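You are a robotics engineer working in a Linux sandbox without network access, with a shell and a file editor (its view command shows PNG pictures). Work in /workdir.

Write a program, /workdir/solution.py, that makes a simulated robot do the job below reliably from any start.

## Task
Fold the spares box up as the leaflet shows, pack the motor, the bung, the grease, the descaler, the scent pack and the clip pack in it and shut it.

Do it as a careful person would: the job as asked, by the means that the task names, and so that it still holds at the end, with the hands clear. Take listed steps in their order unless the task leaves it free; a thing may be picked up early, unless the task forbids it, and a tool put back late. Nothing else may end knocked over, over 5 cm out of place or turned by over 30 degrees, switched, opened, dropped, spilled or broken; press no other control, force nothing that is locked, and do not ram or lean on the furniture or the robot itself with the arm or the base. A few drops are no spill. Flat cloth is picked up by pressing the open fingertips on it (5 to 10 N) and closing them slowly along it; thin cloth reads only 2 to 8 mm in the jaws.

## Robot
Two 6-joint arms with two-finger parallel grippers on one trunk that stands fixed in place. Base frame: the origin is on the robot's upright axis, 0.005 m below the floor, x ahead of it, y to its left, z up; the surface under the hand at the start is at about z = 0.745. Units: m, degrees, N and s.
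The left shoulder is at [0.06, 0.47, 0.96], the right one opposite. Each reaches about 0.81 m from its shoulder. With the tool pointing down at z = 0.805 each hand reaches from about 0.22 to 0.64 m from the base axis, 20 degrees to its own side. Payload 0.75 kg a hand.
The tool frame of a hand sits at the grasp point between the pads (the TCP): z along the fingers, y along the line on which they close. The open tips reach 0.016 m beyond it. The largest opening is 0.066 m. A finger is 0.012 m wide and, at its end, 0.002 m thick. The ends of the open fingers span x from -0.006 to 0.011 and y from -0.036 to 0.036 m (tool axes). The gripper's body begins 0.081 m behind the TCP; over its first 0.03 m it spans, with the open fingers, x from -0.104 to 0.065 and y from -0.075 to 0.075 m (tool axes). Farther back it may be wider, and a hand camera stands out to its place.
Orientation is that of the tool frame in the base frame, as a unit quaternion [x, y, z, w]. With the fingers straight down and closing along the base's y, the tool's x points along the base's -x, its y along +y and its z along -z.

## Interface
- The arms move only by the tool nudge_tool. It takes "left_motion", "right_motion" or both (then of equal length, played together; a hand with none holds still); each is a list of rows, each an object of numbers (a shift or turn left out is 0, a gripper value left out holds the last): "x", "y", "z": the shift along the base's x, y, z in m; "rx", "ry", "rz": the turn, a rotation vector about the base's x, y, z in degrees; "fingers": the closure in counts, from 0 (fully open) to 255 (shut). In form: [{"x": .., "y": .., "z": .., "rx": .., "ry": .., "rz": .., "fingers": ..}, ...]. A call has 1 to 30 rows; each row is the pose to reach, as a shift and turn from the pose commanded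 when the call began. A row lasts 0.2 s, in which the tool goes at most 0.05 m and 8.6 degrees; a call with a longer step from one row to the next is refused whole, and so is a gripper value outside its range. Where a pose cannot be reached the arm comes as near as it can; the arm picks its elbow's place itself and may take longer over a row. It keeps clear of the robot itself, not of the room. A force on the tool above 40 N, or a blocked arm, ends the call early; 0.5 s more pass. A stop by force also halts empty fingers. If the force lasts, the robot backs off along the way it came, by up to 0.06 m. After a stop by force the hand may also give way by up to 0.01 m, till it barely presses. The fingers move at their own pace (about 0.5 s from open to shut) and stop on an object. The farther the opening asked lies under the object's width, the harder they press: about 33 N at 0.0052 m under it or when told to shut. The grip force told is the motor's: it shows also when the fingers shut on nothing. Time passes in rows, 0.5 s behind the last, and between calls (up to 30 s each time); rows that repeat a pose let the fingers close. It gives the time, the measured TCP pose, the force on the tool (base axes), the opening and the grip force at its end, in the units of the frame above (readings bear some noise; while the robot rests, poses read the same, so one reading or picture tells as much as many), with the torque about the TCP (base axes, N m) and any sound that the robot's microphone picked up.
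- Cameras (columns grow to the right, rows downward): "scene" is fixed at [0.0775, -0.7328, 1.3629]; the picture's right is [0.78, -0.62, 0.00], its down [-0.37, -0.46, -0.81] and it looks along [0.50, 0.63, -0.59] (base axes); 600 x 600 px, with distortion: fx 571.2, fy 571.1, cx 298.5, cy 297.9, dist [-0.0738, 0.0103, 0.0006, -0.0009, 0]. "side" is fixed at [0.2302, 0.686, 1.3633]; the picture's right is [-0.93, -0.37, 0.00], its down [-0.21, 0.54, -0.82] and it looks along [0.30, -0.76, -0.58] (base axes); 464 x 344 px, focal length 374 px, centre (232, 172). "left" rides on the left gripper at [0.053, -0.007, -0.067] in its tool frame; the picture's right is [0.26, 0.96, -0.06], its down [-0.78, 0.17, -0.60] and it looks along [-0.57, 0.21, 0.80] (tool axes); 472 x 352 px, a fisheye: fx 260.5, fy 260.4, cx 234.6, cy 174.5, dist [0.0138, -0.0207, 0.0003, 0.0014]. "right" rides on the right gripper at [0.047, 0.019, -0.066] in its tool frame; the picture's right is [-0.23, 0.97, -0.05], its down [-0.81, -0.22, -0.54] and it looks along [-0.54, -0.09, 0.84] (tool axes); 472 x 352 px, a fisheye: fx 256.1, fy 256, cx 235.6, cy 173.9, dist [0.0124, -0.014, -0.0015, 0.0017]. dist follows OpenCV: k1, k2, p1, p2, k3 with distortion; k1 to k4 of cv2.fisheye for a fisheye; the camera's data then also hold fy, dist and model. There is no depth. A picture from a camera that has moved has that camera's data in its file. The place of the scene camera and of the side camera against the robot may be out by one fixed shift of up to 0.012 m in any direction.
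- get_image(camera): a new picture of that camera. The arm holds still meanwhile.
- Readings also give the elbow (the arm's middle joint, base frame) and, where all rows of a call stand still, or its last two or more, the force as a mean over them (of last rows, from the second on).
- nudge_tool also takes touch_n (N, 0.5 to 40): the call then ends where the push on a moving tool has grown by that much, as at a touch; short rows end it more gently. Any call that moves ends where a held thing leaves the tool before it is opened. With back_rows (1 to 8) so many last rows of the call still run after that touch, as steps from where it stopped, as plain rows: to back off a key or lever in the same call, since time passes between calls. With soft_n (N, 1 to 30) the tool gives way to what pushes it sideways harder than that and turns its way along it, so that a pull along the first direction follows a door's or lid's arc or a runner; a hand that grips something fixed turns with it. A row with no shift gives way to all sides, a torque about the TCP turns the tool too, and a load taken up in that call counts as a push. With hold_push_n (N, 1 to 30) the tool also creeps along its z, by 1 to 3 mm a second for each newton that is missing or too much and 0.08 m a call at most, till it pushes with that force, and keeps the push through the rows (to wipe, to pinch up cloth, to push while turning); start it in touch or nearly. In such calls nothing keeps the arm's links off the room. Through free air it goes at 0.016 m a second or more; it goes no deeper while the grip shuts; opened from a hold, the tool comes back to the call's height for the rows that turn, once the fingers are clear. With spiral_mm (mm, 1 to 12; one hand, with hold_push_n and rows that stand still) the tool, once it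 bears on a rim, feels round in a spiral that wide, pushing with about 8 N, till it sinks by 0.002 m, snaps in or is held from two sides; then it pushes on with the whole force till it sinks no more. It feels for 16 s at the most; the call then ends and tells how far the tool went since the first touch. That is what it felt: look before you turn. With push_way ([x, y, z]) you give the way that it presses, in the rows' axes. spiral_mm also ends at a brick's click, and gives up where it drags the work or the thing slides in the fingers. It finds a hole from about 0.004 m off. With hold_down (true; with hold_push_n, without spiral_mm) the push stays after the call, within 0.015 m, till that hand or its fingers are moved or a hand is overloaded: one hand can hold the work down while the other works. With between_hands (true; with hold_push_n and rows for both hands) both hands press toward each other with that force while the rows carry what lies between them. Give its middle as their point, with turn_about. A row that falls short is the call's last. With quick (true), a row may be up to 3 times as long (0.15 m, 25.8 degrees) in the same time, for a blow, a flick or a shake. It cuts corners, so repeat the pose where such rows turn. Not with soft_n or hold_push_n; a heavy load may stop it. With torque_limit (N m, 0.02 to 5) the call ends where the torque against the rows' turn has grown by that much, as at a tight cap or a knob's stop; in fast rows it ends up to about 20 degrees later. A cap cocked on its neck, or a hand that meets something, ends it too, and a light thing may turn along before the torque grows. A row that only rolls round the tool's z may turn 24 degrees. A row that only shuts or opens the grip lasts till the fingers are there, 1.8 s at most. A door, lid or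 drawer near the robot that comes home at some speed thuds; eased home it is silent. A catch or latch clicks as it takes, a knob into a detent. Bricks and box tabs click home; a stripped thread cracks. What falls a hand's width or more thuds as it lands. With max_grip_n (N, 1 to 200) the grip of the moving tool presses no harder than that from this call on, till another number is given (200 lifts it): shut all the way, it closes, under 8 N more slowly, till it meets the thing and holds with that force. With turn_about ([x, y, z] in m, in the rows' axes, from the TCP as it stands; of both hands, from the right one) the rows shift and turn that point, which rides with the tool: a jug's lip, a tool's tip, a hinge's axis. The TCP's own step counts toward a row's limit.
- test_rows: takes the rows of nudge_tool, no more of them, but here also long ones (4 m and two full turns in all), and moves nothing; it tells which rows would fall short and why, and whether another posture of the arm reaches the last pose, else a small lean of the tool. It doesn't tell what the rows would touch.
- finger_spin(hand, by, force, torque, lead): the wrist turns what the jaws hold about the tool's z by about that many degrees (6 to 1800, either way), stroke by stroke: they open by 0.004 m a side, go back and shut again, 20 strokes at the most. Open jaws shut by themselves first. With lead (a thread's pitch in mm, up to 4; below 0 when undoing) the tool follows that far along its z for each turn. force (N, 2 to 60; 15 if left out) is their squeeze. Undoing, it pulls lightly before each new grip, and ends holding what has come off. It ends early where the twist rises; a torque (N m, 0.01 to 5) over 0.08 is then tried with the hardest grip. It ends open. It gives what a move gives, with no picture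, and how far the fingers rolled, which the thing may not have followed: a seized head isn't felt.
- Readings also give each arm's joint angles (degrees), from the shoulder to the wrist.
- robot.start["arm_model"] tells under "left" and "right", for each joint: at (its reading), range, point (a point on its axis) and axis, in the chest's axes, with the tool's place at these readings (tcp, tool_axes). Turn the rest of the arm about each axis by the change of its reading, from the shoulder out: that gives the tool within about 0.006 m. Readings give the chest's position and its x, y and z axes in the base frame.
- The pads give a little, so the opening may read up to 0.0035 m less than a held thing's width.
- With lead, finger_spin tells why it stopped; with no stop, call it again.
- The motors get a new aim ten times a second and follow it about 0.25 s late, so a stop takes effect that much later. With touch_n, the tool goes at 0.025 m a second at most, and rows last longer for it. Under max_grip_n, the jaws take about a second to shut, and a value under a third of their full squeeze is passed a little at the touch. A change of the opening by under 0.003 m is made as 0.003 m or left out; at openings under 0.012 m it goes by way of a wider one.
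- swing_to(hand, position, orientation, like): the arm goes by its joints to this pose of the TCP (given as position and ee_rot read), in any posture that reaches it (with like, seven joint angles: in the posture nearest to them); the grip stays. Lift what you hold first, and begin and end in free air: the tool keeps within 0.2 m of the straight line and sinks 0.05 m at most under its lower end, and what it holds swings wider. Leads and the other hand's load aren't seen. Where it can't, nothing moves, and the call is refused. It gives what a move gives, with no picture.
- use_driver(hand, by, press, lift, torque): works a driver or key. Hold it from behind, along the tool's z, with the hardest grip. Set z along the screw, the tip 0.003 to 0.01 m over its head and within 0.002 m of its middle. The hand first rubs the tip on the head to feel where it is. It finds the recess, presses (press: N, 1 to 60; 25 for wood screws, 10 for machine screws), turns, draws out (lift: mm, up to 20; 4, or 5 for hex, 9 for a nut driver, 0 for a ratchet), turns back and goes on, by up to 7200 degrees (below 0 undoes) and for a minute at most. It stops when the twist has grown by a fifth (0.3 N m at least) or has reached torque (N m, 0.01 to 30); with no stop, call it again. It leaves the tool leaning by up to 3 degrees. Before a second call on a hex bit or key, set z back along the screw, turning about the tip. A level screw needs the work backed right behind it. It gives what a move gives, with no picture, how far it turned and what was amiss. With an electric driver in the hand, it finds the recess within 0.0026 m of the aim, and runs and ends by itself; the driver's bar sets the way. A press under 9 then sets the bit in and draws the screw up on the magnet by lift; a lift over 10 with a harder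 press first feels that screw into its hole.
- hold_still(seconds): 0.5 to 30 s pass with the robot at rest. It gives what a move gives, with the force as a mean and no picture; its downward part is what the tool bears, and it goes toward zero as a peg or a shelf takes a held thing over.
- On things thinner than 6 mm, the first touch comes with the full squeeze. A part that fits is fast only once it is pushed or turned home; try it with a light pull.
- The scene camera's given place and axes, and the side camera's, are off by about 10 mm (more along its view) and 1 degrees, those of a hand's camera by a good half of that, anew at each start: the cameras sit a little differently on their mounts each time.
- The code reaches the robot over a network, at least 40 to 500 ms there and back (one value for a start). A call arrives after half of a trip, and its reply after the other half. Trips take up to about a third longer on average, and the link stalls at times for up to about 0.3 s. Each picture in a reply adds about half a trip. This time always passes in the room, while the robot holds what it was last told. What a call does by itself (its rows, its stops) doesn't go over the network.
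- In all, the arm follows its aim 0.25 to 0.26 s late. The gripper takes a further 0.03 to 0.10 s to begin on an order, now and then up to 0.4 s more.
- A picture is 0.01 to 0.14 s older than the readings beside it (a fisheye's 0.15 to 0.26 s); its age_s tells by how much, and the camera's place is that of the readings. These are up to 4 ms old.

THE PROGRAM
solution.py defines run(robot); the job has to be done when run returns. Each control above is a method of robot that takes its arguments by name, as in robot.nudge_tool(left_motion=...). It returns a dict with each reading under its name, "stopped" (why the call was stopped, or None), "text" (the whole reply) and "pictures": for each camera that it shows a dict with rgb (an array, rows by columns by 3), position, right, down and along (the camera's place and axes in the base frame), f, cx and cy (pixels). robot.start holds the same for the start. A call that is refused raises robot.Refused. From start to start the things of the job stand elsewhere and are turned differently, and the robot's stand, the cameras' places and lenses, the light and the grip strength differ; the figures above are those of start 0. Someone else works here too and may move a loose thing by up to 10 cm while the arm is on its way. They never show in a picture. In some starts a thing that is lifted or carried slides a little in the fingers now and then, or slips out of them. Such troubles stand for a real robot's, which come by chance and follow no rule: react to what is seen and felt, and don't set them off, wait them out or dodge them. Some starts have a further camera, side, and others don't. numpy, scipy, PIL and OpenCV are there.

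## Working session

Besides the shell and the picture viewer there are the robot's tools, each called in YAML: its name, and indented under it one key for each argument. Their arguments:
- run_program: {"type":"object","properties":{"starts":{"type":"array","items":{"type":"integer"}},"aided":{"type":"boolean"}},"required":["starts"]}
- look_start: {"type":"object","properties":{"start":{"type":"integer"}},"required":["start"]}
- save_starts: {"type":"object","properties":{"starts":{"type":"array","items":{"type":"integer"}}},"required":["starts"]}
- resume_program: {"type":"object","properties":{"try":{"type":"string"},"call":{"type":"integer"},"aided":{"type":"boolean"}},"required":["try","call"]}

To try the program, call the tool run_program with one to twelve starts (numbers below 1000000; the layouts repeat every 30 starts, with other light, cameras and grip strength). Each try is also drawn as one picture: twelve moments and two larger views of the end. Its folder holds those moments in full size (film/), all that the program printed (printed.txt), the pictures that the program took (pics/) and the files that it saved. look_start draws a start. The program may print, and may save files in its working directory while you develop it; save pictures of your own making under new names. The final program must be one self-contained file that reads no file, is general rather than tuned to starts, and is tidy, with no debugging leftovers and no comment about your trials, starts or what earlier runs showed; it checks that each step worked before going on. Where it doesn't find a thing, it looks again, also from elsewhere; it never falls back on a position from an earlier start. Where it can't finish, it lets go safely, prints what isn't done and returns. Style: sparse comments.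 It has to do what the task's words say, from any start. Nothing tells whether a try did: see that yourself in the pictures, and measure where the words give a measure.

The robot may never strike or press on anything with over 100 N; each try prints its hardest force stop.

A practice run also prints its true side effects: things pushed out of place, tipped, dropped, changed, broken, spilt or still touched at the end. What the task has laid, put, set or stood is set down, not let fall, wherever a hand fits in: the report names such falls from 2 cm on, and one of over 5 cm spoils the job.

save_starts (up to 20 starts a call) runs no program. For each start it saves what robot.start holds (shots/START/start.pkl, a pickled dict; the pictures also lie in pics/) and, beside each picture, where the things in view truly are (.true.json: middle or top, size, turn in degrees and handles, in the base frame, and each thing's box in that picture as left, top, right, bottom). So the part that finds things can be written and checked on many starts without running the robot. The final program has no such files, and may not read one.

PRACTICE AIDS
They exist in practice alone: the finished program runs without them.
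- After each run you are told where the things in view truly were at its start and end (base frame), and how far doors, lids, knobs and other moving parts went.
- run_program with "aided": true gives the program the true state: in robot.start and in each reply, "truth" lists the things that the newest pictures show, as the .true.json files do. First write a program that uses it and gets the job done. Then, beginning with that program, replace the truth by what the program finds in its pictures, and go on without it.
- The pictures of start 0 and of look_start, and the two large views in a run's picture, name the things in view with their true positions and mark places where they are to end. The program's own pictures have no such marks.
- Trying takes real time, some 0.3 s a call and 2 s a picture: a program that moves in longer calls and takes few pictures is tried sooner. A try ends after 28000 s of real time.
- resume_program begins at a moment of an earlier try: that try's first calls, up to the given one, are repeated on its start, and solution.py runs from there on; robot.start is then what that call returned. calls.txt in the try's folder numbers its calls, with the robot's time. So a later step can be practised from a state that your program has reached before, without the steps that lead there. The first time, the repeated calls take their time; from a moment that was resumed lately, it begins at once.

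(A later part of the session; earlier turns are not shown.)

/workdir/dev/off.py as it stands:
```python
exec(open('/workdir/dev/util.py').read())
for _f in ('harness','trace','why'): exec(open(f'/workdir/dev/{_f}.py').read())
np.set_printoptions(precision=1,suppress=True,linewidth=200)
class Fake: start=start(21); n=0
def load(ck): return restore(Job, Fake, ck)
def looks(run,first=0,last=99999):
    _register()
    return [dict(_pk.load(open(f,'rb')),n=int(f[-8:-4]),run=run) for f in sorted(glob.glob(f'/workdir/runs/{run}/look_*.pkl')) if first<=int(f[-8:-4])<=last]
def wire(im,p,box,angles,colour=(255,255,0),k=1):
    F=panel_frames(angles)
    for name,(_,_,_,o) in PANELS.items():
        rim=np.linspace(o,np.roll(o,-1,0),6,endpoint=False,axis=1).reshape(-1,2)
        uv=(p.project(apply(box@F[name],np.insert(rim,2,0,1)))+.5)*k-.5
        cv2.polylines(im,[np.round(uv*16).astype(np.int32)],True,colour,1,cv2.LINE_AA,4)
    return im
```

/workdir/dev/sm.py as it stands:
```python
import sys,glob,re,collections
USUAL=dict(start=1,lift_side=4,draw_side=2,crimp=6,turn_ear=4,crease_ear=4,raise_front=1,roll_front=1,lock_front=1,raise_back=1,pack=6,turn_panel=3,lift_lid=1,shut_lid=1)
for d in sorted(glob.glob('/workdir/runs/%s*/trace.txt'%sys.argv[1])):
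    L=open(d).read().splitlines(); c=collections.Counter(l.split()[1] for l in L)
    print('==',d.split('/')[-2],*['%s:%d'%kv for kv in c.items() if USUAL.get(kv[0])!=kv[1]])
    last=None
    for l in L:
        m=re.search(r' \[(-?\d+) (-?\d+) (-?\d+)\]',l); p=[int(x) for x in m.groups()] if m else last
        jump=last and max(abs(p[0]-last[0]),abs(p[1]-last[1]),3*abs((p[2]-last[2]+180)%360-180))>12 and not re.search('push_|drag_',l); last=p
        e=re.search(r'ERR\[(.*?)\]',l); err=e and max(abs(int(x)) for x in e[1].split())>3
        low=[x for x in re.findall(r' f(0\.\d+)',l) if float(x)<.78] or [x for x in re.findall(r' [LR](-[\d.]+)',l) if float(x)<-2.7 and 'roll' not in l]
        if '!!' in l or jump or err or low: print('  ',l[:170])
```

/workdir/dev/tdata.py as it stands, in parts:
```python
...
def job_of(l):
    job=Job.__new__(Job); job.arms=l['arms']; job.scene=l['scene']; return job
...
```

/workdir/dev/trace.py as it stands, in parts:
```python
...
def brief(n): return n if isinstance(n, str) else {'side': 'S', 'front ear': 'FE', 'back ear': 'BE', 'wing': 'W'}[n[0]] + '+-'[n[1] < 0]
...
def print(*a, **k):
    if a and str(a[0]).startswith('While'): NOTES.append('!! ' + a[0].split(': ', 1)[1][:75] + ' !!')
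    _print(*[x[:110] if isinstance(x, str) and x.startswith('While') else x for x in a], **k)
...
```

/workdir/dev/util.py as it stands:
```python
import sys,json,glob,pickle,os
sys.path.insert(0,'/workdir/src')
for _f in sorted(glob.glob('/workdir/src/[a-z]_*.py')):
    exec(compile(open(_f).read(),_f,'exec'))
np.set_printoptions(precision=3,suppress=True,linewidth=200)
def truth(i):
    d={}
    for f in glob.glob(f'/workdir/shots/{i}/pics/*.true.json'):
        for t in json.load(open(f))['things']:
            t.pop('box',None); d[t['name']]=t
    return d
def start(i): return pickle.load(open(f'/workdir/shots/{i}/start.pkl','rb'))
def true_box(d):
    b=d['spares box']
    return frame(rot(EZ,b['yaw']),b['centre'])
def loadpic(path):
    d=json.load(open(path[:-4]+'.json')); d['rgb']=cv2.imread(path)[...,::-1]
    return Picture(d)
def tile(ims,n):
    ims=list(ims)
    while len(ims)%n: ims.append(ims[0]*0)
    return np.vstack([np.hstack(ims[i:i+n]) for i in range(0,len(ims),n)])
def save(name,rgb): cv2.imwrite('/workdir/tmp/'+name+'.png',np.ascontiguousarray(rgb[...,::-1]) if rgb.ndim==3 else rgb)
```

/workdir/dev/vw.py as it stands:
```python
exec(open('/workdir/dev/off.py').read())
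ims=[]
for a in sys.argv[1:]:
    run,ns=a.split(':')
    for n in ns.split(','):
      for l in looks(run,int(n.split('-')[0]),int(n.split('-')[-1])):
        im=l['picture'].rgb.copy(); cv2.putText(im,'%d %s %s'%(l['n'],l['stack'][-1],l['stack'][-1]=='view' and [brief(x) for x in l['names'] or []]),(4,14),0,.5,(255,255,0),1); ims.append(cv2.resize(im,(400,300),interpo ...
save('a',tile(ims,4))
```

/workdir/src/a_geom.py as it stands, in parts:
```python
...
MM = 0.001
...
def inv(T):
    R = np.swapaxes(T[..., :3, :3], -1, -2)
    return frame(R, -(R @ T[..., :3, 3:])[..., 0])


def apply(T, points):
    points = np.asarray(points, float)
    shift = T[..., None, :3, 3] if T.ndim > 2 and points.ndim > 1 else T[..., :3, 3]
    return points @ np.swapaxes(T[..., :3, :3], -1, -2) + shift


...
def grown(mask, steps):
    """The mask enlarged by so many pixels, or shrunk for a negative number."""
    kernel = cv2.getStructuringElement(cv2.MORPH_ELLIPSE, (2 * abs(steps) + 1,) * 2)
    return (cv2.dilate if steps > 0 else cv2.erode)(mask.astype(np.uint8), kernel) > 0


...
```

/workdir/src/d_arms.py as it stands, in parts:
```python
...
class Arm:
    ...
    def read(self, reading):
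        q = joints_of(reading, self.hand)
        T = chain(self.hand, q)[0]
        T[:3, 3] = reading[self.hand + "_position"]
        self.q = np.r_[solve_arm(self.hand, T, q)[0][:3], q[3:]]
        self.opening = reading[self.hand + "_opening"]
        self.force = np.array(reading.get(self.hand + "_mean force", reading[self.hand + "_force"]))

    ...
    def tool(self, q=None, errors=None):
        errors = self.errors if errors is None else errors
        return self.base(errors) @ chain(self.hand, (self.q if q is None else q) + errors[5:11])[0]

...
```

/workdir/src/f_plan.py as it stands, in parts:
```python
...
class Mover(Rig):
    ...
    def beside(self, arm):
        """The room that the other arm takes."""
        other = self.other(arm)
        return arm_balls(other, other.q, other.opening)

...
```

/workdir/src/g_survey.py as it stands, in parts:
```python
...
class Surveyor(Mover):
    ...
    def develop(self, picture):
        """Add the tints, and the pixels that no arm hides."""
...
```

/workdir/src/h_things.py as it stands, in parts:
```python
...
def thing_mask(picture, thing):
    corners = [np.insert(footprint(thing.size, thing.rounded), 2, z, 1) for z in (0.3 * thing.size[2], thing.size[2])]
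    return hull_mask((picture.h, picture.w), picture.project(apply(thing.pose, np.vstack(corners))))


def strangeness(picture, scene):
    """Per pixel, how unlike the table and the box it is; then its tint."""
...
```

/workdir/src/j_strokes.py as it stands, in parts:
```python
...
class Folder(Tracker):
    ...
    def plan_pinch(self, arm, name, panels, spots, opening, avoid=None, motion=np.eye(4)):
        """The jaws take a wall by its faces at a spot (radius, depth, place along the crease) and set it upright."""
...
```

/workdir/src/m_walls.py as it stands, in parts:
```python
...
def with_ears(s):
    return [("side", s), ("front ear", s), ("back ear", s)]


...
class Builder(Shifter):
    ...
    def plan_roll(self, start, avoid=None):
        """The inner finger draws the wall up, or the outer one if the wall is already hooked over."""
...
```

run_program:
  starts: [37,55,31,42,47,53]

```text
start 37: the program ran to its end; ended at 1508 s after 502 calls; force stops 0; side effects: none; picture: runs/067_start37/film.png
truly, at the start (base frame, m): spares box middle [0.439, 0.125, 0.738], turned -160.0 degrees; motor middle [0.368, -0.148, 0.753], turned -162.0 degrees; spares box inside top [0.439, 0.124, 0.74], turned -160.0 degrees; bung middle [0.561, 0.365, 0.748], turned 156.0 degrees; grease middle [0.292, 0.389, 0.748], turned -93.0 degrees; descaler middle [0.625, -0.366, 0.747], turned -46.0 degrees; scent pack middle [0.382, -0.267, 0.749], turned -18.0 degrees; clip pack middle [0.537, 0.473, 0.745], turned 51.0 degrees; spares box right lid wing middle [0.41, -0.111, 0.738], turned to 0.0 degrees (shut 90.0, open 0.0); spares box right back ear middle [0.365, -0.015, 0.738], turned to 0.0 degrees (shut 90.0, open 0.0); spares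 box wall top middle [0.393, 0.253, 0.738], turned to -0.0 degrees (shut 90.0, open 0.0); spares box inner wall middle [0.383, 0.28, 0.738], turned to -0.0 degrees (shut 90.0, open 0.0); spares box front wall middle [0.402, 0.226, 0.738], turned to -0.0 degrees (shut 90.0, open 0.0); spares box right front ear middle [0.292, 0.187, 0.738], turned to -0.0 degrees (shut 90.0, open 0.0); spares box lid middle [0.509, -0.072, 0.738], turned to 0.0 degrees (shut 90.0, open 0.0); spares box right side middle [0.328, 0.086, 0.738], turned to 0.0 degrees (shut 90.0, open 0.0)
truly, at the end (base frame, m): spares box middle [0.401, -0.002, 0.738], turned 179.0 degrees; motor middle [0.474, -0.433, 0.753], turned -156.0 degrees; spares box inside top [0.401, -0.004, 0.74], turned 179.0 degrees; bung middle [0.561, 0.365, 0.748], turned 156.0 degrees; grease middle [0.292, 0.389, 0.748], turned -93.0 degrees; descaler middle [0.625, -0.366, 0.747], turned -46.0 degrees; scent pack middle [0.473, -0.554, 0.749], turned -11.0 degrees; clip pack middle [0.537, 0.473, 0.745], turned 51.0 degrees; spares box lid flap middle [0.395, -0.309, 0.738], turned to 0.0 degrees (shut 90.0, open 0.0); spares box inner wall middle [0.405, 0.145, 0.789], turned to 1.2 degrees (shut 90.0, open 0.0); spares box right lid wing middle [0.29, -0.212, 0.738], turned to 0.1 degrees (shut 90.0, open 0.0); spares box lid middle [0.397, -0.211, 0.738], turned to 0.1 degrees (shut 90.0, open 0.0); spares box wall top middle [0.404, 0.123, 0.771], turned to 1.1 degrees (shut 90.0, open 0.0); spares box left lid wing middle [0.503, -0.217, 0.738], turned to 0.0 degrees (shut 90.0, open 0.0); spares box front wall middle [0.404, 0.1, 0.754], turned to 37.2 degrees (shut 90.0, open 0.0); spares box right front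 ear middle [0.338, 0.081, 0.766], turned to 84.6 degrees (shut 90.0, open 0.0)
truly, parts that move: spares box right lid wing turns from 90 (shut) to 0 (open) degrees: 0 at the start, 0 to 0.1 on the way, 0.1 at the end; spares box right back ear turns from 90 (shut) to 0 (open) degrees: 0 at the start, -27.9 to 164.6 on the way, 91.9 at the end; spares box wall top turns from 90 (shut) to 0 (open) degrees: -0 at the start, -0 to 7.2 on the way, 1.1 at the end; spares box inner wall turns from 90 (shut) to 0 (open) degrees: -0 at the start, -0 to 6.2 on the way, 1.2 at the end; spares box front wall turns from 90 (shut) to 0 (open) degrees: -0 at the start, -2.4 to 82.4 on the way, 37.2 at the end; spares box right front ear turns from 90 (shut) to 0 (open) degrees: -0 at the start, -27.9 to 152.9 on the way, 84.6 at the end; spares box lid turns from 90 (shut) to 0 (open) degrees: 0 at the start, -0.1 to 0.1 on the way, 0.1 at the end; spares box right side turns from 90 (shut) to 0 (open) degrees: 0 at the start, 0 to 146.8 on the way, 84.6 at the end
While rolling the front wall over: there is no room for the hand
While rolling the front wall over: there is no room for the hand
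While rolling the front wall over: there is no room for the hand
While rolling the front wall over: there is no room for the hand
While rolling the front wall over: there is no room for the hand
While rolling the front wall over: there is no room for the hand
While rolling the front wall over: there is no room for the hand
While rolling the front wall over: there is no room for the hand
While rolling the front wall over: there is no room for the hand
While rolling the front wall over: there is no room for the hand
NOT DONE
end call 502 sim 1507.4
real time 1640

start 55: the program ran to its end; ended at 2323 s after 809 calls; force stops 0; side effects: none; picture: runs/067_start55/film.png
truly, at the start (base frame, m): spares box middle [0.455, 0.069, 0.738], turned 52.0 degrees; motor middle [0.262, 0.439, 0.751], turned 167.0 degrees; spares box inside top [0.454, 0.07, 0.739], turned 52.0 degrees; bung middle [0.44, -0.232, 0.747], turned 78.0 degrees; grease middle [0.742, -0.339, 0.748], turned 161.0 degrees; descaler middle [0.573, -0.341, 0.747], turned 121.0 degrees; scent pack middle [0.467, 0.422, 0.75], turned -132.0 degrees; clip pack middle [0.546, 0.314, 0.745], turned -85.0 degrees; spares box lid middle [0.291, 0.199, 0.738], turned to -0.0 degrees (shut 90.0, open 0.0); spares box back wall middle [0.371, 0.135, 0.738], turned to -0.0 degrees (shut 90.0, open 0.0); spares box left lid wing middle [0.222, 0.117, 0.738], turned to 0.0 degrees (shut 90.0, open 0.0); spares box left back ear middle [0.299, 0.043, 0.738], turned to 0.0 degrees (shut 90.0, open 0.0); spares box right lid wing middle [0.354, 0.284, 0.738], turned to 0.0 degrees (shut 90.0, open 0.0); spares box lid flap middle [0.214, 0.259, 0.738], turned to 0.0 degrees (shut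 90.0, open 0.0); spares box right back ear middle [0.444, 0.227, 0.738], turned to 0.0 degrees (shut 90.0, open 0.0); spares box left side middle [0.382, -0.023, 0.738], turned to 0.0 degrees (shut 90.0, open 0.0)
truly, at the end (base frame, m): spares box middle [0.402, -0.013, 0.738], turned -1.0 degrees; motor middle [0.399, 0.025, 0.754], turned -28.0 degrees; spares box inside top [0.402, -0.011, 0.739], turned -1.0 degrees; bung middle [0.458, 0.022, 0.75], turned -119.0 degrees; grease middle [0.354, 0.023, 0.751], turned -70.0 degrees; descaler middle [0.394, -0.043, 0.75], turned -90.0 degrees; scent pack middle [0.451, -0.048, 0.753], turned 88.0 degrees; clip pack middle [0.401, -0.052, 0.77], turned -93.0 degrees; spares box wall top middle [0.401, -0.091, 0.789], turned to 82.1 degrees (shut 90.0, open 0.0); spares box left front ear middle [0.338, -0.091, 0.764], turned to 89.6 degrees (shut 90.0, open 0.0); spares box front wall middle [0.401, -0.095, 0.763], turned to 89.5 degrees (shut 90.0, open 0.0); spares box lid flap middle [0.401, -0.083, 0.77], turned to 88.1 degrees (shut 90.0, open 0.0); spares box inner wall middle [0.401, -0.088, 0.765], turned to 97.0 degrees (shut 90.0, open 0.0); spares box right front ear middle [0.463, -0.092, 0.764], turned to 89.6 degrees (shut 90.0, open 0.0); spares box left back ear middle [0.339, 0.066, 0.764], turned to 90.2 degrees (shut 90.0, open 0.0); spares box back wall middle [0.403, 0.07, 0.763], turned to 87.5 degrees (shut 90.0, open 0.0)
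truly, parts that move: spares box lid turns from 90 (shut) to 0 (open) degrees: -0 at the start, -2.2 to 92.3 on the way, 91.4 at the end; spares box back wall turns from 90 (shut) to 0 (open) degrees: -0 at the start, -0.4 to 90.6 on the way, 87.5 at the end; spares box left lid wing turns from 90 (shut) to 0 (open) degrees: 0 at the start, 0 to 164 on the way, 93.7 at the end; spares box left back ear turns from 90 (shut) to 0 (open) degrees: 0 at the start, -27.9 to 164 on the way, 90.2 at the end; spares box right lid wing turns from 90 (shut) to 0 (open) degrees: 0 at the start, 0 to 163.4 on the way, 93.4 at the end; spares box lid flap turns from 90 (shut) to 0 (open) degrees: 0 at the start, 0 to 133.2 on the way, 88.1 at the end; spares box right back ear turns from 90 (shut) to 0 (open) degrees: 0 at the start, -8.9 to 165 on the way, 90.3 at the end; spares box left side turns from 90 (shut) to 0 (open) degrees: 0 at the start, 0 to 146.6 on the way, 89.6 at the end
While packing the grease: stopped in row 7 (right hand): the held thing left the tool; the commanded pose is n
While packing the scent pack: stopped in row 12 (left hand): the held thing left the tool; the commanded pose 
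DONE
end call 809 sim 2322.9
real time 2474

start 31: the program ran to its end; ended at 1957 s after 721 calls; force stops 0; side effects: none; picture: runs/067_start31/film.png
truly, at the start (base frame, m): spares box middle [0.377, -0.1, 0.738], turned 35.0 degrees; motor middle [0.465, 0.216, 0.751], turned 7.0 degrees; spares box inside top [0.376, -0.098, 0.739], turned 35.0 degrees; bung middle [0.289, 0.251, 0.747], turned -149.0 degrees; grease middle [0.556, 0.251, 0.747], turned -7.0 degrees; descaler middle [0.307, -0.421, 0.746], turned 95.0 degrees; scent pack middle [0.248, -0.324, 0.749], turned 139.0 degrees; clip pack middle [0.392, -0.506, 0.745], turned 137.0 degrees; spares box left front ear middle [0.342, -0.255, 0.738], turned to -0.0 degrees (shut 90.0, open 0.0); spares box wall top middle [0.455, -0.212, 0.738], turned to -0.0 degrees (shut 90.0, open 0.0); spares box inner wall middle [0.471, -0.235, 0.738], turned to -0.0 degrees (shut 90.0, open 0.0); spares box front wall middle [0.438, -0.188, 0.738], turned to -0.0 degrees (shut 90.0, open 0.0); spares box left side middle [0.281, -0.167, 0.738], turned to 0.0 degrees (shut 90.0, open 0.0); spares box lid middle [0.257, 0.072, 0.738], turned to -0.0 degrees (shut 90.0, open 0.0); spares box back wall middle [0.315, -0.012, 0.738], turned to -0.0 degrees (shut 90.0, open 0.0); spares box right lid wing middle [0.343, 0.136, 0.738], turned to 0.0 degrees (shut 90.0, open 0.0)
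truly, at the end (base frame, m): spares box middle [0.409, -0.012, 0.738], turned 3.0 degrees; motor middle [0.403, 0.027, 0.754], turned -26.0 degrees; spares box inside top [0.409, -0.011, 0.739], turned 3.0 degrees; bung middle [0.464, 0.02, 0.75], turned -18.0 degrees; grease middle [0.353, 0.013, 0.75], turned -82.0 degrees; descaler middle [0.41, -0.048, 0.749], turned 90.0 degrees; scent pack middle [0.46, -0.043, 0.752], turned 91.0 degrees; clip pack middle [0.358, -0.047, 0.748], turned 92.0 degrees; spares box wall top middle [0.412, -0.091, 0.789], turned to 86.5 degrees (shut 90.0, open 0.0); spares box left front ear middle [0.35, -0.093, 0.763], turned to 89.6 degrees (shut 90.0, open 0.0); spares box front wall middle [0.412, -0.094, 0.763], turned to 89.4 degrees (shut 90.0, open 0.0); spares box lid flap middle [0.412, -0.082, 0.772], turned to 88.6 degrees (shut 90.0, open 0.0); spares box inner wall middle [0.412, -0.087, 0.764], turned to 92.7 degrees (shut 90.0, open 0.0); spares box back wall middle [0.405, 0.07, 0.763], turned to 87.4 degrees (shut 90.0, open 0.0); spares box left back ear middle [0.342, 0.063, 0.763], turned to 89.8 degrees (shut 90.0, open 0.0); spares box right front ear middle [0.475, -0.088, 0.763], turned to 89.6 degrees (shut 90.0, open 0.0)
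truly, parts that move: spares box left front ear turns from 90 (shut) to 0 (open) degrees: -0 at the start, -25.4 to 153.9 on the way, 89.6 at the end; spares box wall top turns from 90 (shut) to 0 (open) degrees: -0 at the start, -0 to 92.7 on the way, 86.5 at the end; spares box inner wall turns from 90 (shut) to 0 (open) degrees: -0 at the start, -0 to 109.1 on the way, 92.7 at the end; spares box front wall turns from 90 (shut) to 0 (open) degrees: -0 at the start, -2 to 90.6 on the way, 89.4 at the end; spares box left side turns from 90 (shut) to 0 (open) degrees: 0 at the start, 0 to 145.5 on the way, 89.6 at the end; spares box lid turns from 90 (shut) to 0 (open) degrees: -0 at the start, -2 to 92 on the way, 90.8 at the end; spares box back wall turns from 90 (shut) to 0 (open) degrees: -0 at the start, -0 to 90.6 on the way, 87.4 at the end; spares box right lid wing turns from 90 (shut) to 0 (open) degrees: 0 at the start, 0 to 163.3 on the way, 92.6 at the end
DONE
end call 721 sim 1956.4
real time 2163

start 42: the program ran to its end; ended at 1059 s after 211 calls; force stops 0; side effects: none; picture: runs/067_start42/film.png
truly, at the start (base frame, m): spares box middle [0.384, 0.04, 0.751], turned 50.0 degrees; motor middle [0.53, -0.308, 0.763], turned 166.0 degrees; spares box inside top [0.382, 0.042, 0.752], turned 50.0 degrees; bung middle [0.263, 0.486, 0.76], turned -56.0 degrees; grease middle [0.303, 0.359, 0.76], turned -151.0 degrees; descaler middle [0.521, -0.195, 0.76], turned 168.0 degrees; scent pack middle [0.325, 0.484, 0.761], turned -68.0 degrees; clip pack middle [0.409, -0.255, 0.758], turned 7.0 degrees; spares box left side middle [0.308, -0.05, 0.751], turned to 0.0 degrees (shut 90.0, open 0.0); spares box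 left front ear middle [0.391, -0.118, 0.751], turned to -0.0 degrees (shut 90.0, open 0.0); spares box front wall middle [0.466, -0.028, 0.751], turned to -0.0 degrees (shut 90.0, open 0.0); spares box wall top middle [0.488, -0.047, 0.751], turned to -0.0 degrees (shut 90.0, open 0.0); spares box left back ear middle [0.227, 0.019, 0.751], turned to 0.0 degrees (shut 90.0, open 0.0); spares box inner wall middle [0.51, -0.065, 0.751], turned to -0.0 degrees (shut 90.0, open 0.0); spares box back wall middle [0.301, 0.109, 0.751], turned to -0.0 degrees (shut 90.0, open 0.0); spares box right side middle [0.459, 0.13, 0.751], turned to 0.0 degrees (shut 90.0, open 0.0)
truly, at the end (base frame, m): spares box middle [0.384, 0.04, 0.751], turned 50.0 degrees; motor middle [0.53, -0.308, 0.763], turned 166.0 degrees; spares box inside top [0.382, 0.042, 0.752], turned 50.0 degrees; bung middle [0.263, 0.486, 0.76], turned -56.0 degrees; grease middle [0.485, 0.431, 0.76], turned -156.0 degrees; descaler middle [0.521, -0.195, 0.76], turned 168.0 degrees; scent pack middle [0.325, 0.484, 0.761], turned -68.0 degrees; clip pack middle [0.421, -0.293, 0.758], turned 25.0 degrees; spares box right lid wing middle [0.289, 0.258, 0.751], turned to 0.0 degrees (shut 90.0, open 0.0); spares box right back ear middle [0.376, 0.199, 0.751], turned to 0.0 degrees (shut 90.0, open 0.0); spares box lid middle [0.223, 0.174, 0.751], turned to -0.0 degrees (shut 90.0, open 0.0); spares box lid flap middle [0.148, 0.237, 0.751], turned to 0.0 degrees (shut 90.0, open 0.0); spares box left front ear middle [0.391, -0.118, 0.751], turned to -0.0 degrees (shut 90.0, open 0.0); spares box right side middle [0.459, 0.13, 0.751], turned to 0.0 degrees (shut 90.0, open 0.0); spares box back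 wall middle [0.301, 0.109, 0.751], turned to -0.0 degrees (shut 90.0, open 0.0); spares box left side middle [0.308, -0.05, 0.751], turned to 0.0 degrees (shut 90.0, open 0.0)
truly, parts that move: spares box left side turns from 90 (shut) to 0 (open) degrees: 0 at the start, 0 to 0 on the way, 0 at the end; spares box left front ear turns from 90 (shut) to 0 (open) degrees: -0 at the start, -0 to -0 on the way, -0 at the end; spares box front wall turns from 90 (shut) to 0 (open) degrees: -0 at the start, -0 to -0 on the way, -0 at the end; spares box wall top turns from 90 (shut) to 0 (open) degrees: -0 at the start, -0 to -0 on the way, -0 at the end; spares box left back ear turns from 90 (shut) to 0 (open) degrees: 0 at the start, 0 to 0 on the way, 0 at the end; spares box inner wall turns from 90 (shut) to 0 (open) degrees: -0 at the start, -0 to -0 on the way, -0 at the end; spares box back wall turns from 90 (shut) to 0 (open) degrees: -0 at the start, -0 to -0 on the way, -0 at the end; spares box right side turns from 90 (shut) to 0 (open) degrees: 0 at the start, 0 to 0 on the way, 0 at the end
While making room: the descaler is not where it was
While making room: the descaler is not where it was
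While making room: the descaler is not where it was
While making room: the descaler is not where it was
While making room: the descaler is not where it was
While making room: the descaler is not where it was
While making room: the descaler is not where it was
While making room: the descaler is not where it was
While making room: the descaler is not where it was
While making room: the descaler is not where it was
NOT DONE
end call 211 sim 1058.5
real time 1289

start 47: the program ran to its end; ended at 2118 s after 759 calls; force stops 0; side effects: none; picture: runs/067_start47/film.png
truly, at the start (base frame, m): spares box middle [0.458, 0.097, 0.738], turned 38.0 degrees; motor middle [0.495, -0.351, 0.751], turned 63.0 degrees; spares box inside top [0.456, 0.098, 0.74], turned 38.0 degrees; bung middle [0.446, -0.181, 0.748], turned 46.0 degrees; grease middle [0.367, 0.47, 0.748], turned -110.0 degrees; descaler middle [0.585, -0.243, 0.748], turned 173.0 degrees; scent pack middle [0.562, 0.349, 0.749], turned -69.0 degrees; clip pack middle [0.599, 0.493, 0.747], turned 132.0 degrees; spares box left front ear middle [0.432, -0.06, 0.738], turned to -0.0 degrees (shut 90.0, open 0.0); spares box left side middle [0.366, 0.024, 0.738], turned to 0.0 degrees (shut 90.0, open 0.0); spares box lid middle [0.328, 0.261, 0.738], turned to -0.0 degrees (shut 90.0, open 0.0); spares box back wall middle [0.391, 0.181, 0.738], turned to -0.0 degrees (shut 90.0, open 0.0); spares box wall top middle [0.542, -0.01, 0.738], turned to -0.0 degrees (shut 90.0, open 0.0); spares box front wall middle [0.524, 0.013, 0.738], turned to -0.0 degrees (shut 90.0, open 0.0); spares box inner wall middle [0.559, -0.032, 0.738], turned to -0.0 degrees (shut 90.0, open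 0.0); spares box left lid wing middle [0.242, 0.198, 0.738], turned to 0.0 degrees (shut 90.0, open 0.0)
truly, at the end (base frame, m): spares box middle [0.394, -0.013, 0.738], turned -3.0 degrees; motor middle [0.397, 0.032, 0.754], turned -30.0 degrees; spares box inside top [0.394, -0.011, 0.74], turned -3.0 degrees; bung middle [0.45, 0.021, 0.751], turned -141.0 degrees; grease middle [0.337, 0.02, 0.751], turned 127.0 degrees; descaler middle [0.394, -0.042, 0.751], turned -94.0 degrees; scent pack middle [0.443, -0.041, 0.752], turned -93.0 degrees; clip pack middle [0.345, -0.038, 0.75], turned -92.0 degrees; spares box wall top middle [0.39, -0.091, 0.789], turned to 90.8 degrees (shut 90.0, open 0.0); spares box front wall middle [0.389, -0.095, 0.764], turned to 89.4 degrees (shut 90.0, open 0.0); spares box left front ear middle [0.327, -0.088, 0.764], turned to 89.6 degrees (shut 90.0, open 0.0); spares box inner wall middle [0.39, -0.087, 0.764], turned to 88.4 degrees (shut 90.0, open 0.0); spares box lid flap middle [0.39, -0.083, 0.764], turned to 85.9 degrees (shut 90.0, open 0.0); spares box right front ear middle [0.452, -0.095, 0.764], turned to 89.6 degrees (shut 90.0, open 0.0); spares box left back ear middle [0.335, 0.069, 0.764], turned to 89.8 degrees (shut 90.0, open 0.0); spares box back wall middle [0.398, 0.07, 0.764], turned to 87.6 degrees (shut 90.0, open 0.0)
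truly, parts that move: spares box left front ear turns from 90 (shut) to 0 (open) degrees: -0 at the start, -21.9 to 155.3 on the way, 89.6 at the end; spares box left side turns from 90 (shut) to 0 (open) degrees: 0 at the start, 0 to 146.1 on the way, 89.6 at the end; spares box lid turns from 90 (shut) to 0 (open) degrees: -0 at the start, -1.1 to 93.8 on the way, 93.8 at the end; spares box back wall turns from 90 (shut) to 0 (open) degrees: -0 at the start, -0.1 to 90.6 on the way, 87.6 at the end; spares box wall top turns from 90 (shut) to 0 (open) degrees: -0 at the start, -0 to 95.9 on the way, 90.8 at the end; spares box front wall turns from 90 (shut) to 0 (open) degrees: -0 at the start, -3.4 to 90.6 on the way, 89.4 at the end; spares box inner wall turns from 90 (shut) to 0 (open) degrees: -0 at the start, -0 to 109.3 on the way, 88.4 at the end; spares box left lid wing turns from 90 (shut) to 0 (open) degrees: 0 at the start, 0 to 157.2 on the way, 89.7 at the end
DONE
end call 759 sim 2117.7
real time 2284

start 53: the program ran to its end; ended at 1925 s after 716 calls; force stops 0; side effects: none; picture: runs/067_start53/film.png
truly, at the start (base frame, m): spares box middle [0.337, -0.086, 0.734], turned 7.0 degrees; motor middle [0.293, -0.505, 0.747], turned 94.0 degrees; spares box inside top [0.337, -0.085, 0.736], turned 7.0 degrees; bung middle [0.404, -0.372, 0.744], turned 96.0 degrees; grease middle [0.456, 0.309, 0.744], turned -158.0 degrees; descaler middle [0.534, -0.458, 0.743], turned 132.0 degrees; scent pack middle [0.328, 0.304, 0.746], turned 31.0 degrees; clip pack middle [0.579, 0.149, 0.741], turned 6.0 degrees; spares box lid middle [0.311, 0.121, 0.734], turned to -0.0 degrees (shut 90.0, open 0.0); spares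 box back wall middle [0.324, 0.02, 0.734], turned to -0.0 degrees (shut 90.0, open 0.0); spares box right lid wing middle [0.416, 0.138, 0.734], turned to 0.0 degrees (shut 90.0, open 0.0); spares box right back ear middle [0.44, 0.034, 0.734], turned to 0.0 degrees (shut 90.0, open 0.0); spares box left lid wing middle [0.205, 0.111, 0.734], turned to 0.0 degrees (shut 90.0, open 0.0); spares box lid flap middle [0.299, 0.218, 0.734], turned to 0.0 degrees (shut 90.0, open 0.0); spares box left back ear middle [0.208, 0.005, 0.734], turned to 0.0 degrees (shut 90.0, open 0.0); spares box right side middle [0.453, -0.072, 0.734], turned to 0.0 degrees (shut 90.0, open 0.0)
truly, at the end (base frame, m): spares box middle [0.394, -0.002, 0.734], turned -2.0 degrees; motor middle [0.394, 0.038, 0.75], turned 1.0 degrees; spares box inside top [0.394, 0.0, 0.736], turned -2.0 degrees; bung middle [0.448, 0.03, 0.747], turned -86.0 degrees; grease middle [0.344, 0.034, 0.747], turned -163.0 degrees; descaler middle [0.396, -0.031, 0.746], turned 88.0 degrees; scent pack middle [0.447, -0.037, 0.749], turned 86.0 degrees; clip pack middle [0.343, -0.029, 0.744], turned -92.0 degrees; spares box wall top middle [0.391, -0.08, 0.786], turned to 86.4 degrees (shut 90.0, open 0.0); spares box front wall middle [0.391, -0.084, 0.76], turned to 89.4 degrees (shut 90.0, open 0.0); spares box left front ear middle [0.329, -0.078, 0.76], turned to 89.6 degrees (shut 90.0, open 0.0); spares box left back ear middle [0.333, 0.079, 0.76], turned to 89.6 degrees (shut 90.0, open 0.0); spares box back wall middle [0.397, 0.081, 0.76], turned to 87.5 degrees (shut 90.0, open 0.0); spares box inner wall middle [0.391, -0.077, 0.761], turned to 92.8 degrees (shut 90.0, open 0.0); spares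 box lid flap middle [0.391, -0.072, 0.765], turned to 87.5 degrees (shut 90.0, open 0.0); spares box right front ear middle [0.453, -0.082, 0.76], turned to 89.6 degrees (shut 90.0, open 0.0)
truly, parts that move: spares box lid turns from 90 (shut) to 0 (open) degrees: -0 at the start, -1.7 to 92.7 on the way, 92.1 at the end; spares box back wall turns from 90 (shut) to 0 (open) degrees: -0 at the start, -0 to 90.5 on the way, 87.5 at the end; spares box right lid wing turns from 90 (shut) to 0 (open) degrees: 0 at the start, 0 to 160.5 on the way, 91.6 at the end; spares box right back ear turns from 90 (shut) to 0 (open) degrees: 0 at the start, -13.7 to 164.6 on the way, 89.5 at the end; spares box left lid wing turns from 90 (shut) to 0 (open) degrees: 0 at the start, -0.1 to 156.5 on the way, 89 at the end; spares box lid flap turns from 90 (shut) to 0 (open) degrees: 0 at the start, 0 to 133.5 on the way, 87.5 at the end; spares box left back ear turns from 90 (shut) to 0 (open) degrees: 0 at the start, -25.1 to 164.3 on the way, 89.6 at the end; spares box right side turns from 90 (shut) to 0 (open) degrees: 0 at the start, 0 to 141.2 on the way, 89 at the end
While packing the grease: stopped in row 7 (left hand): the held thing left the tool; the commanded pose is no
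While packing the grease: the grease is not where it was
DONE
end call 716 sim 1925.4
real time 2148
```

```bash
cd /workdir; python3 dev/sm.py 067 | awk '!/no room|descaler is not/ || n++%10==0'; grep -n "pack\|recover" runs/067_start55/trace.txt | cut -c1-120; sed -n '/turn_ear FE/,/recover/p' runs/067_start37/trace.txt | tail -8 | cut -c1-120; sed -n 1,8p runs/067_start42/trace.txt | cut -c1-120; python3 dev/vw.py 067_start42:90-125
```

```text
== 067_start31 set_aside:3 push_blank:7
   #640 turn_panel W- 125 L-1.9 f0.76 [407 -2 2] W-=53
   #651 turn_panel flap 135 L-0.2 f0.76 [410 -4 2] back=15 flap=69
== 067_start37 set_aside:2 push_blank:2 crimp:4 roll_front:10 recover:10 drag_box:1
   #346 roll_front  R-7.1 !! there is no room for the hand !! [419 1 180] S-=89 S+=86
== 067_start42 set_aside:12 recover:10
   #95 set_aside descaler R-0.0 !! the descaler is not where it was !! [380 39 50]
   #103 recover  f0.70 f0.75 f0.76 [380 39 50]
   #116 recover  f0.67 f0.75 f0.76 [380 39 50]
   #127 recover  f0.69 f0.75 f0.76 [380 39 50]
   #138 recover  f0.70 f0.76 f0.77 [380 39 50]
   #151 recover  f0.69 f0.75 f0.77 [380 39 50]
   #164 recover  f0.67 f0.75 f0.76 [380 39 50]
   #174 recover  f0.68 f0.75 f0.76 [380 39 50]
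   #184 recover  f0.69 f0.75 f0.76 [380 39 50]
   #194 recover  f0.68 f0.75 f0.77 [380 39 50]
   #204 recover  f0.70 f0.76 f0.77 [380 39 50]
== 067_start47 set_aside:3 push_blank:8 drag_box:1 pack:7
== 067_start53 set_aside:3 push_blank:6 pack:8 recover:2 search:1
   #517 pack grease L-0.2 !! stopped in row 7 (left hand): the held thing left the tool; the commanded p !! [396 3 -1]
   #532 pack grease !! the grease is not where it was !! [396 2 -1]
   #625 turn_panel W+ 125 L-1.1 f0.74 [395 4 -2] W+=59
   #636 turn_panel W- 125 L-1.9 f0.70 [394 4 -2] BE-=94 W-=53
   #646 turn_panel flap 135 L-0.2 f0.72 [395 5 -1] back=17 flap=68
== 067_start55 set_aside:2 push_blank:9 crimp:5 drag_box:2 roll_front:2 pack:8 recover:2
   #497 roll_front  L-3.1 R-0.4 [361 -29 -7] front=89 rim=80 inner=108
   #603 pack grease R-1.4 !! stopped in row 7 (right hand): the held thing left the tool; the commanded  !! [401 -3 -1]
   #659 pack scent pack L-0.0 !! stopped in row 12 (left hand): the held thing left the tool; the commanded  !! [402 -3 -0]
   #702 pack clip pack L-4.1 [403 -2 -0]
2:#60 set_aside clip pack L-0.0 [459 65 51]
36:#559 pack motor L-0.0 [401 -3 -1]
37:#582 pack bung R-0.3 [401 -3 -1]
38:#603 pack grease R-1.4 !! stopped in row 7 (right hand): the held thing left the tool; the commanded  !! [401 -3 -1]
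39:#614 recover  [402 -3 -0] back=32 BE+=92 W+=3
40:#620 pack grease R-1.2 [402 -3 -0]
41:#642 pack descaler R-0.0 [402 -3 -0]
42:#659 pack scent pack L-0.0 !! stopped in row 12 (left hand): the held thing left the tool; the commanded  !! [402 -3 
43:#672 recover  [403 -2 -0]
44:#680 pack scent pack L-2.3 [403 -2 -0]
45:#702 pack clip pack L-4.1 [403 -2 -0]
#279 crease_ear FE+ 154 L-0.3 [417 4 -179] S+=80 FE+=83
#289 turn_ear BE- L-0.9 R-0.1 [417 4 -179] BE-=55
#304 crease_ear BE- 164 R-1.2 [416 4 -179] BE-=92
#313 turn_ear BE+ R-0.1 [417 4 -179] BE+=54
#319 crease_ear BE+ 164 R-0.3 [417 5 -179] BE+=93
#328 raise_front  R-0.4 L-0.8 [418 0 180] front=40 S+=89
#346 roll_front  R-7.1 !! there is no room for the hand !! [419 1 180] S-=89 S+=86
#358 recover  [422 1 180] inner=3 S-=84
#0 start  [380 39 50]
#63 set_aside grease L-0.0 [380 39 50]
#80 set_aside clip pack R-0.0 [380 39 50]
#95 set_aside descaler R-0.0 !! the descaler is not where it was !! [380 39 50]
#103 recover  f0.70 f0.75 f0.76 [380 39 50]
#109 set_aside descaler R-0.0 !! the descaler is not where it was !! [380 39 50]
#116 recover  f0.67 f0.75 f0.76 [380 39 50]
#122 set_aside descaler R-0.0 !! the descaler is not where it was !! [380 39 50]
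```

View /workdir/tmp/a.png

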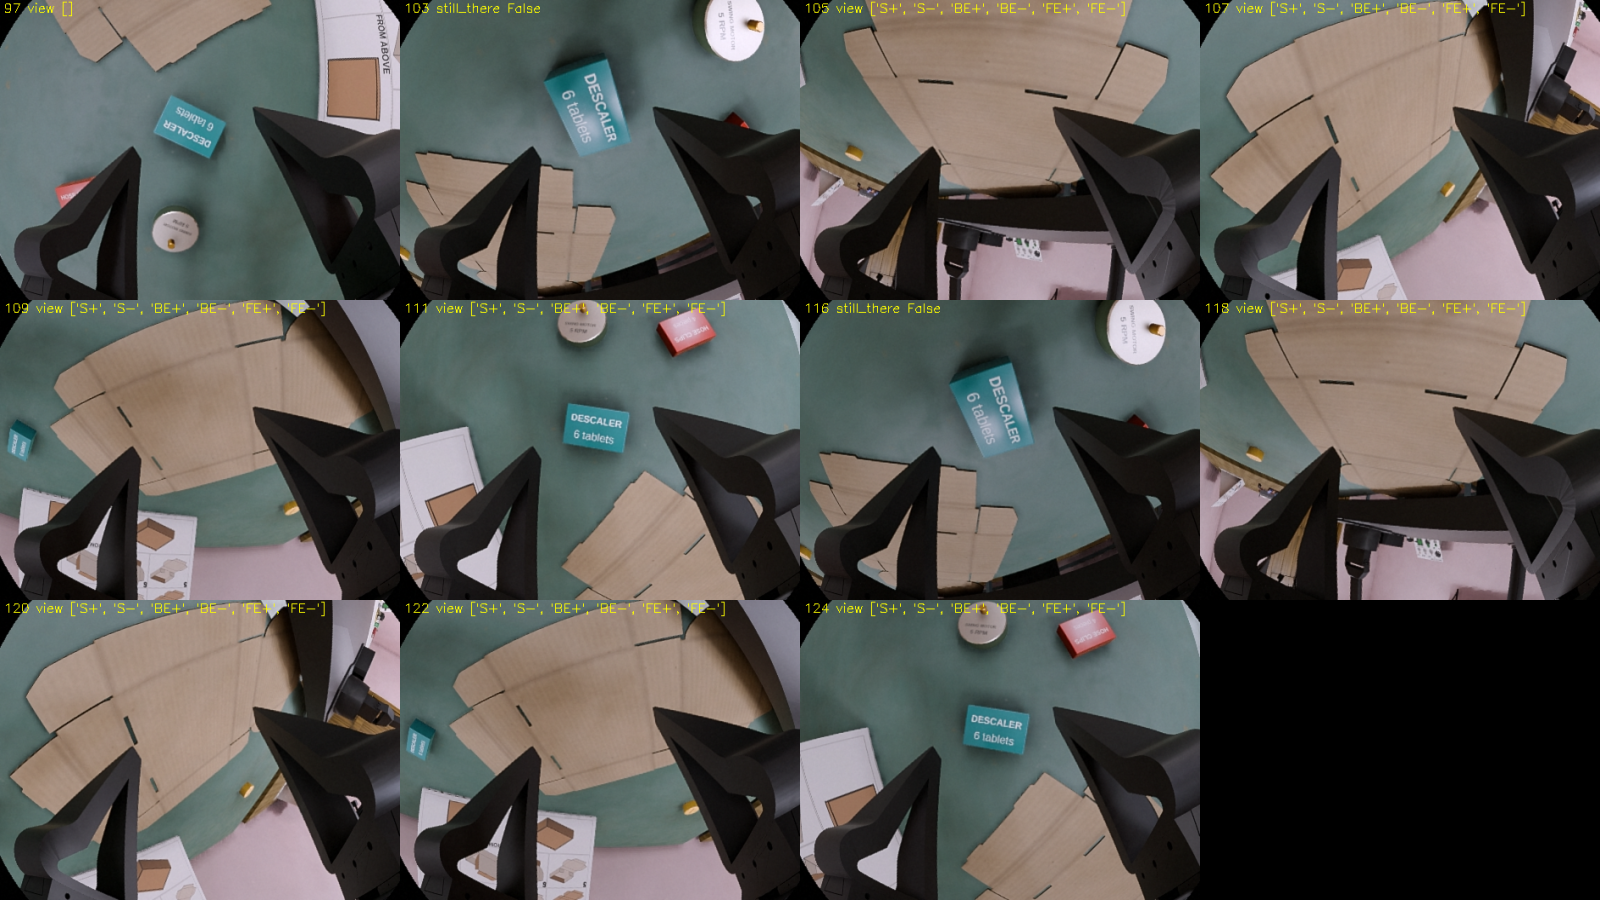

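```bash
cd /workdir && export OMP_NUM_THREADS=1 OPENBLAS_NUM_THREADS=1; cat > tmp/w.py <<'E'
exec(open('/workdir/dev/off.py').read())
job=load('067_start37/ck_358.pkl'); why()
print({brief(k):round(v) for k,v in job.scene.angles.items()}, job.aft.holds)
print(job.plan_roll(40,job.beside(job.fore)))
print('free'); r=job.plan_roll(40)
for s in (1,-1):
    print('side',s); p=job.plan_pinch(job.aft,('side',s),with_ears(s),[(40,0,-s*y) for y in (0,20,35)],0.04,r.balls)
    if p: T=inv(job.scene.box)@p.poses[2]; print(T[:3,3]/MM,T[:3,2]*100,T[:3,0]*100)
E
python3 tmp/w.py; grep -h "roll_front" runs/067_start*/trace.txt | cut -c1-100 | uniq -f2 | head -20; grep -h push_blank runs/067_start{55,47,53}/trace.txt | cut -d' ' -f3- | tr '\n' ';'
```

```text
{'bottom': 0, 'front': 39, 'rim': 0, 'inner': 0, 'back': 0, 'lid': 0, 'flap': 0, 'S-': 89, 'FE-': 85, 'BE-': 91, 'W-': 0, 'S+': 86, 'FE+': 85, 'BE+': 91, 'W+': 0} ('side', -1)
  why (np.int64(0), np.float64(-0.7257626546863798)) merit 0.0 posture [2.  2.2 2.1 2.3 2.1 1.9 1.6 1.3 1.  1. ] [-47.  51.  63.  -3.  66. -47.]
     step 0 table ball 0 0.47
<devstate.Stroke object at 0x7f9fc55e4410>
free
  why (np.int64(0), np.float64(-0.7257626546863798)) merit 0.0 posture [2.  2.2 2.1 2.3 2.1 1.9 1.6 1.3 1.  1. ] [-47.  51.  63.  -3.  66. -47.]
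     step 0 table ball 0 0.47
side 1
  why (np.int64(130), np.float64(-0.3866635341834931)) merit -0.3 posture [1.2 0.9 1.2] [ 55.  37. 100.  38.  23. 113.]
[91.6 20.  40. ] [ -0.  -50.  -86.6] [  0.  -86.6  50. ]
side -1
  why (np.int64(47), np.float64(-0.9430424094227648)) merit -0.6 posture [0.9 0.6 0.6] [ 35.  57.  62.  44.  48. -79.]
[-91.6  35.   40. ] [  0.  -64.3 -76.6] [  0.   76.6 -64.3]
#450 roll_front  L-2.4 R-0.2 [408 -10 3] front=88 rim=80 inner=94 FE-=89 S+=88
#346 roll_front  R-7.1 !! there is no room for the hand !! [419 1 180] S-=89 S+=86
#364 roll_front  R-2.9 !! there is no room for the hand !! [421 2 180] S-=89
#378 roll_front  R-2.6 !! there is no room for the hand !! [421 2 179] S-=89
#392 roll_front  R-2.5 !! there is no room for the hand !! [422 1 179] S-=89
#406 roll_front  R-2.4 !! there is no room for the hand !! [423 2 179] S-=89
#420 roll_front  R-2.1 !! there is no room for the hand !! [424 0 178] S-=89 FE-=87
#434 roll_front  R-2.0 !! there is no room for the hand !! [426 -2 178] S-=89
#459 roll_front  R-1.2 !! there is no room for the hand !! [407 4 180] S-=89 FE-=85
#473 roll_front  R-1.1 !! there is no room for the hand !! [407 3 179] S-=89
#487 roll_front  R-1.1 !! there is no room for the hand !! [407 3 179] S-=89 FE-=90
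#473 roll_front  L-2.5 R-0.2 [392 4 -1] front=89 rim=80 inner=101 S+=90
#419 roll_front  L-2.8 R-0.2 [395 6 -1] front=90 rim=80 inner=109 FE-=89 S+=89
#468 roll_front  L-4.6 R-0.6 [387 -8 -2] front=51 rim=52 inner=52 FE-=89 S+=89
#497 roll_front  L-3.1 R-0.4 [361 -29 -7] front=89 rim=80 inner=108
 L-0.1 [470 39 48]; L-0.3 [482 23 44]; L-0.2 [490 12 41]; R-0.1 [452 39 28]; L-0.1 [459 24 24]; L-2.0 [427 13 18]; R-0.6 [414 9 14]; L-0.4 [443 8 4]; R-1.9 [428 5 1]; L-0.1 [465 71 36]; L-0.1 [466 38 31]; L-0.1 [471 22 29]; L-2.1 [447 11 24]; L-0.4 [468 10 17]; L-0.2 [472 9 15]; R-0.9 [461 8 11]; R-2.3 [424 5 4]; L-0.1 [337 -106 3]; L-0.1 [334 -124 1]; L-0.4 [343 -131 -7]; R-0.1 [336 -129 -10]; R-0.2 [367 -7 -7]; R-0.4 [390 -2 -1];
```

```bash
cd /workdir && export OMP_NUM_THREADS=1 OPENBLAS_NUM_THREADS=1; cat > dev/st.py <<'E'
exec(open('/workdir/dev/tdata.py').read())
out=[]
for d in sorted(glob.glob('runs/06[0-9]_*')+glob.glob('runs/07*')):
    run=d[5:]
    for l in looks(run):
        if l['stack'][-1]!='still_there': continue
        job=job_of(l); p=job.develop(l['picture']); tip=apply(p.arm.tool(p.q),[0,0,.055])
        t=min(job.scene.things,key=lambda t:np.linalg.norm(t.pose[:3,3]-tip))
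        m=thing_mask(p,t); seen=grown(m,-2)&(p.clear>0); ring=grown(m,32)&~grown(m,12)&(p.clear>0); S=strangeness(p,job.scene)[...,0]>0.12
        out.append((S[seen].mean(),S[ring].mean(),run[:3]+'_'+run[9:],l['n'],t.name[:4]))
out.sort(); print(len(out)); print(*['%.2f/%.2f %s:%d %s;'%o for o in out[:36]]); print(np.percentile([o[1] for o in out],[50,90,100])*100)
E
python3 dev/st.py
```

```text
112
0.00/0.11 060_0:525 scen; 0.11/0.13 066_2:532 desc; 0.67/0.01 067_42:184 desc; 0.68/0.01 067_42:204 desc; 0.68/0.01 067_42:127 desc; 0.68/0.01 067_42:138 desc; 0.69/0.01 067_42:194 desc; 0.69/0.01 067_42:116 desc; 0.69/0.01 067_42:151 desc; 0.70/0.01 067_42:174 desc; 0.70/0.01 067_42:103 desc; 0.70/0.01 067_42:164 desc; 0.85/0.00 067_53:104 scen; 0.86/0.14 067_53:564 scen; 0.87/0.24 067_53:508 bung; 0.90/0.00 067_31:105 bung; 0.90/0.03 066_11:631 scen; 0.92/0.00 061_16:126 bung; 0.93/0.24 067_31:599 scen; 0.93/0.00 063_16:639 bung; 0.94/0.00 067_47:106 bung; 0.94/0.00 060_0:490 bung; 0.94/0.01 067_47:562 bung; 0.94/0.01 065_16:600 bung; 0.94/0.00 067_53:547 desc; 0.94/0.00 067_31:71 moto; 0.95/0.00 062_16:120 bung; 0.95/0.00 063_16:719 scen; 0.95/0.03 066_2:476 bung; 0.95/0.00 063_16:704 scen; 0.96/0.01 067_47:88 scen; 0.96/0.02 067_55:88 bung; 0.96/0.00 063_16:764 scen; 0.96/0.00 065_16:657 scen; 0.96/0.00 063_16:677 scen; 0.96/0.22 067_55:668 scen;
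[ 0.  11.8 70. ]
```

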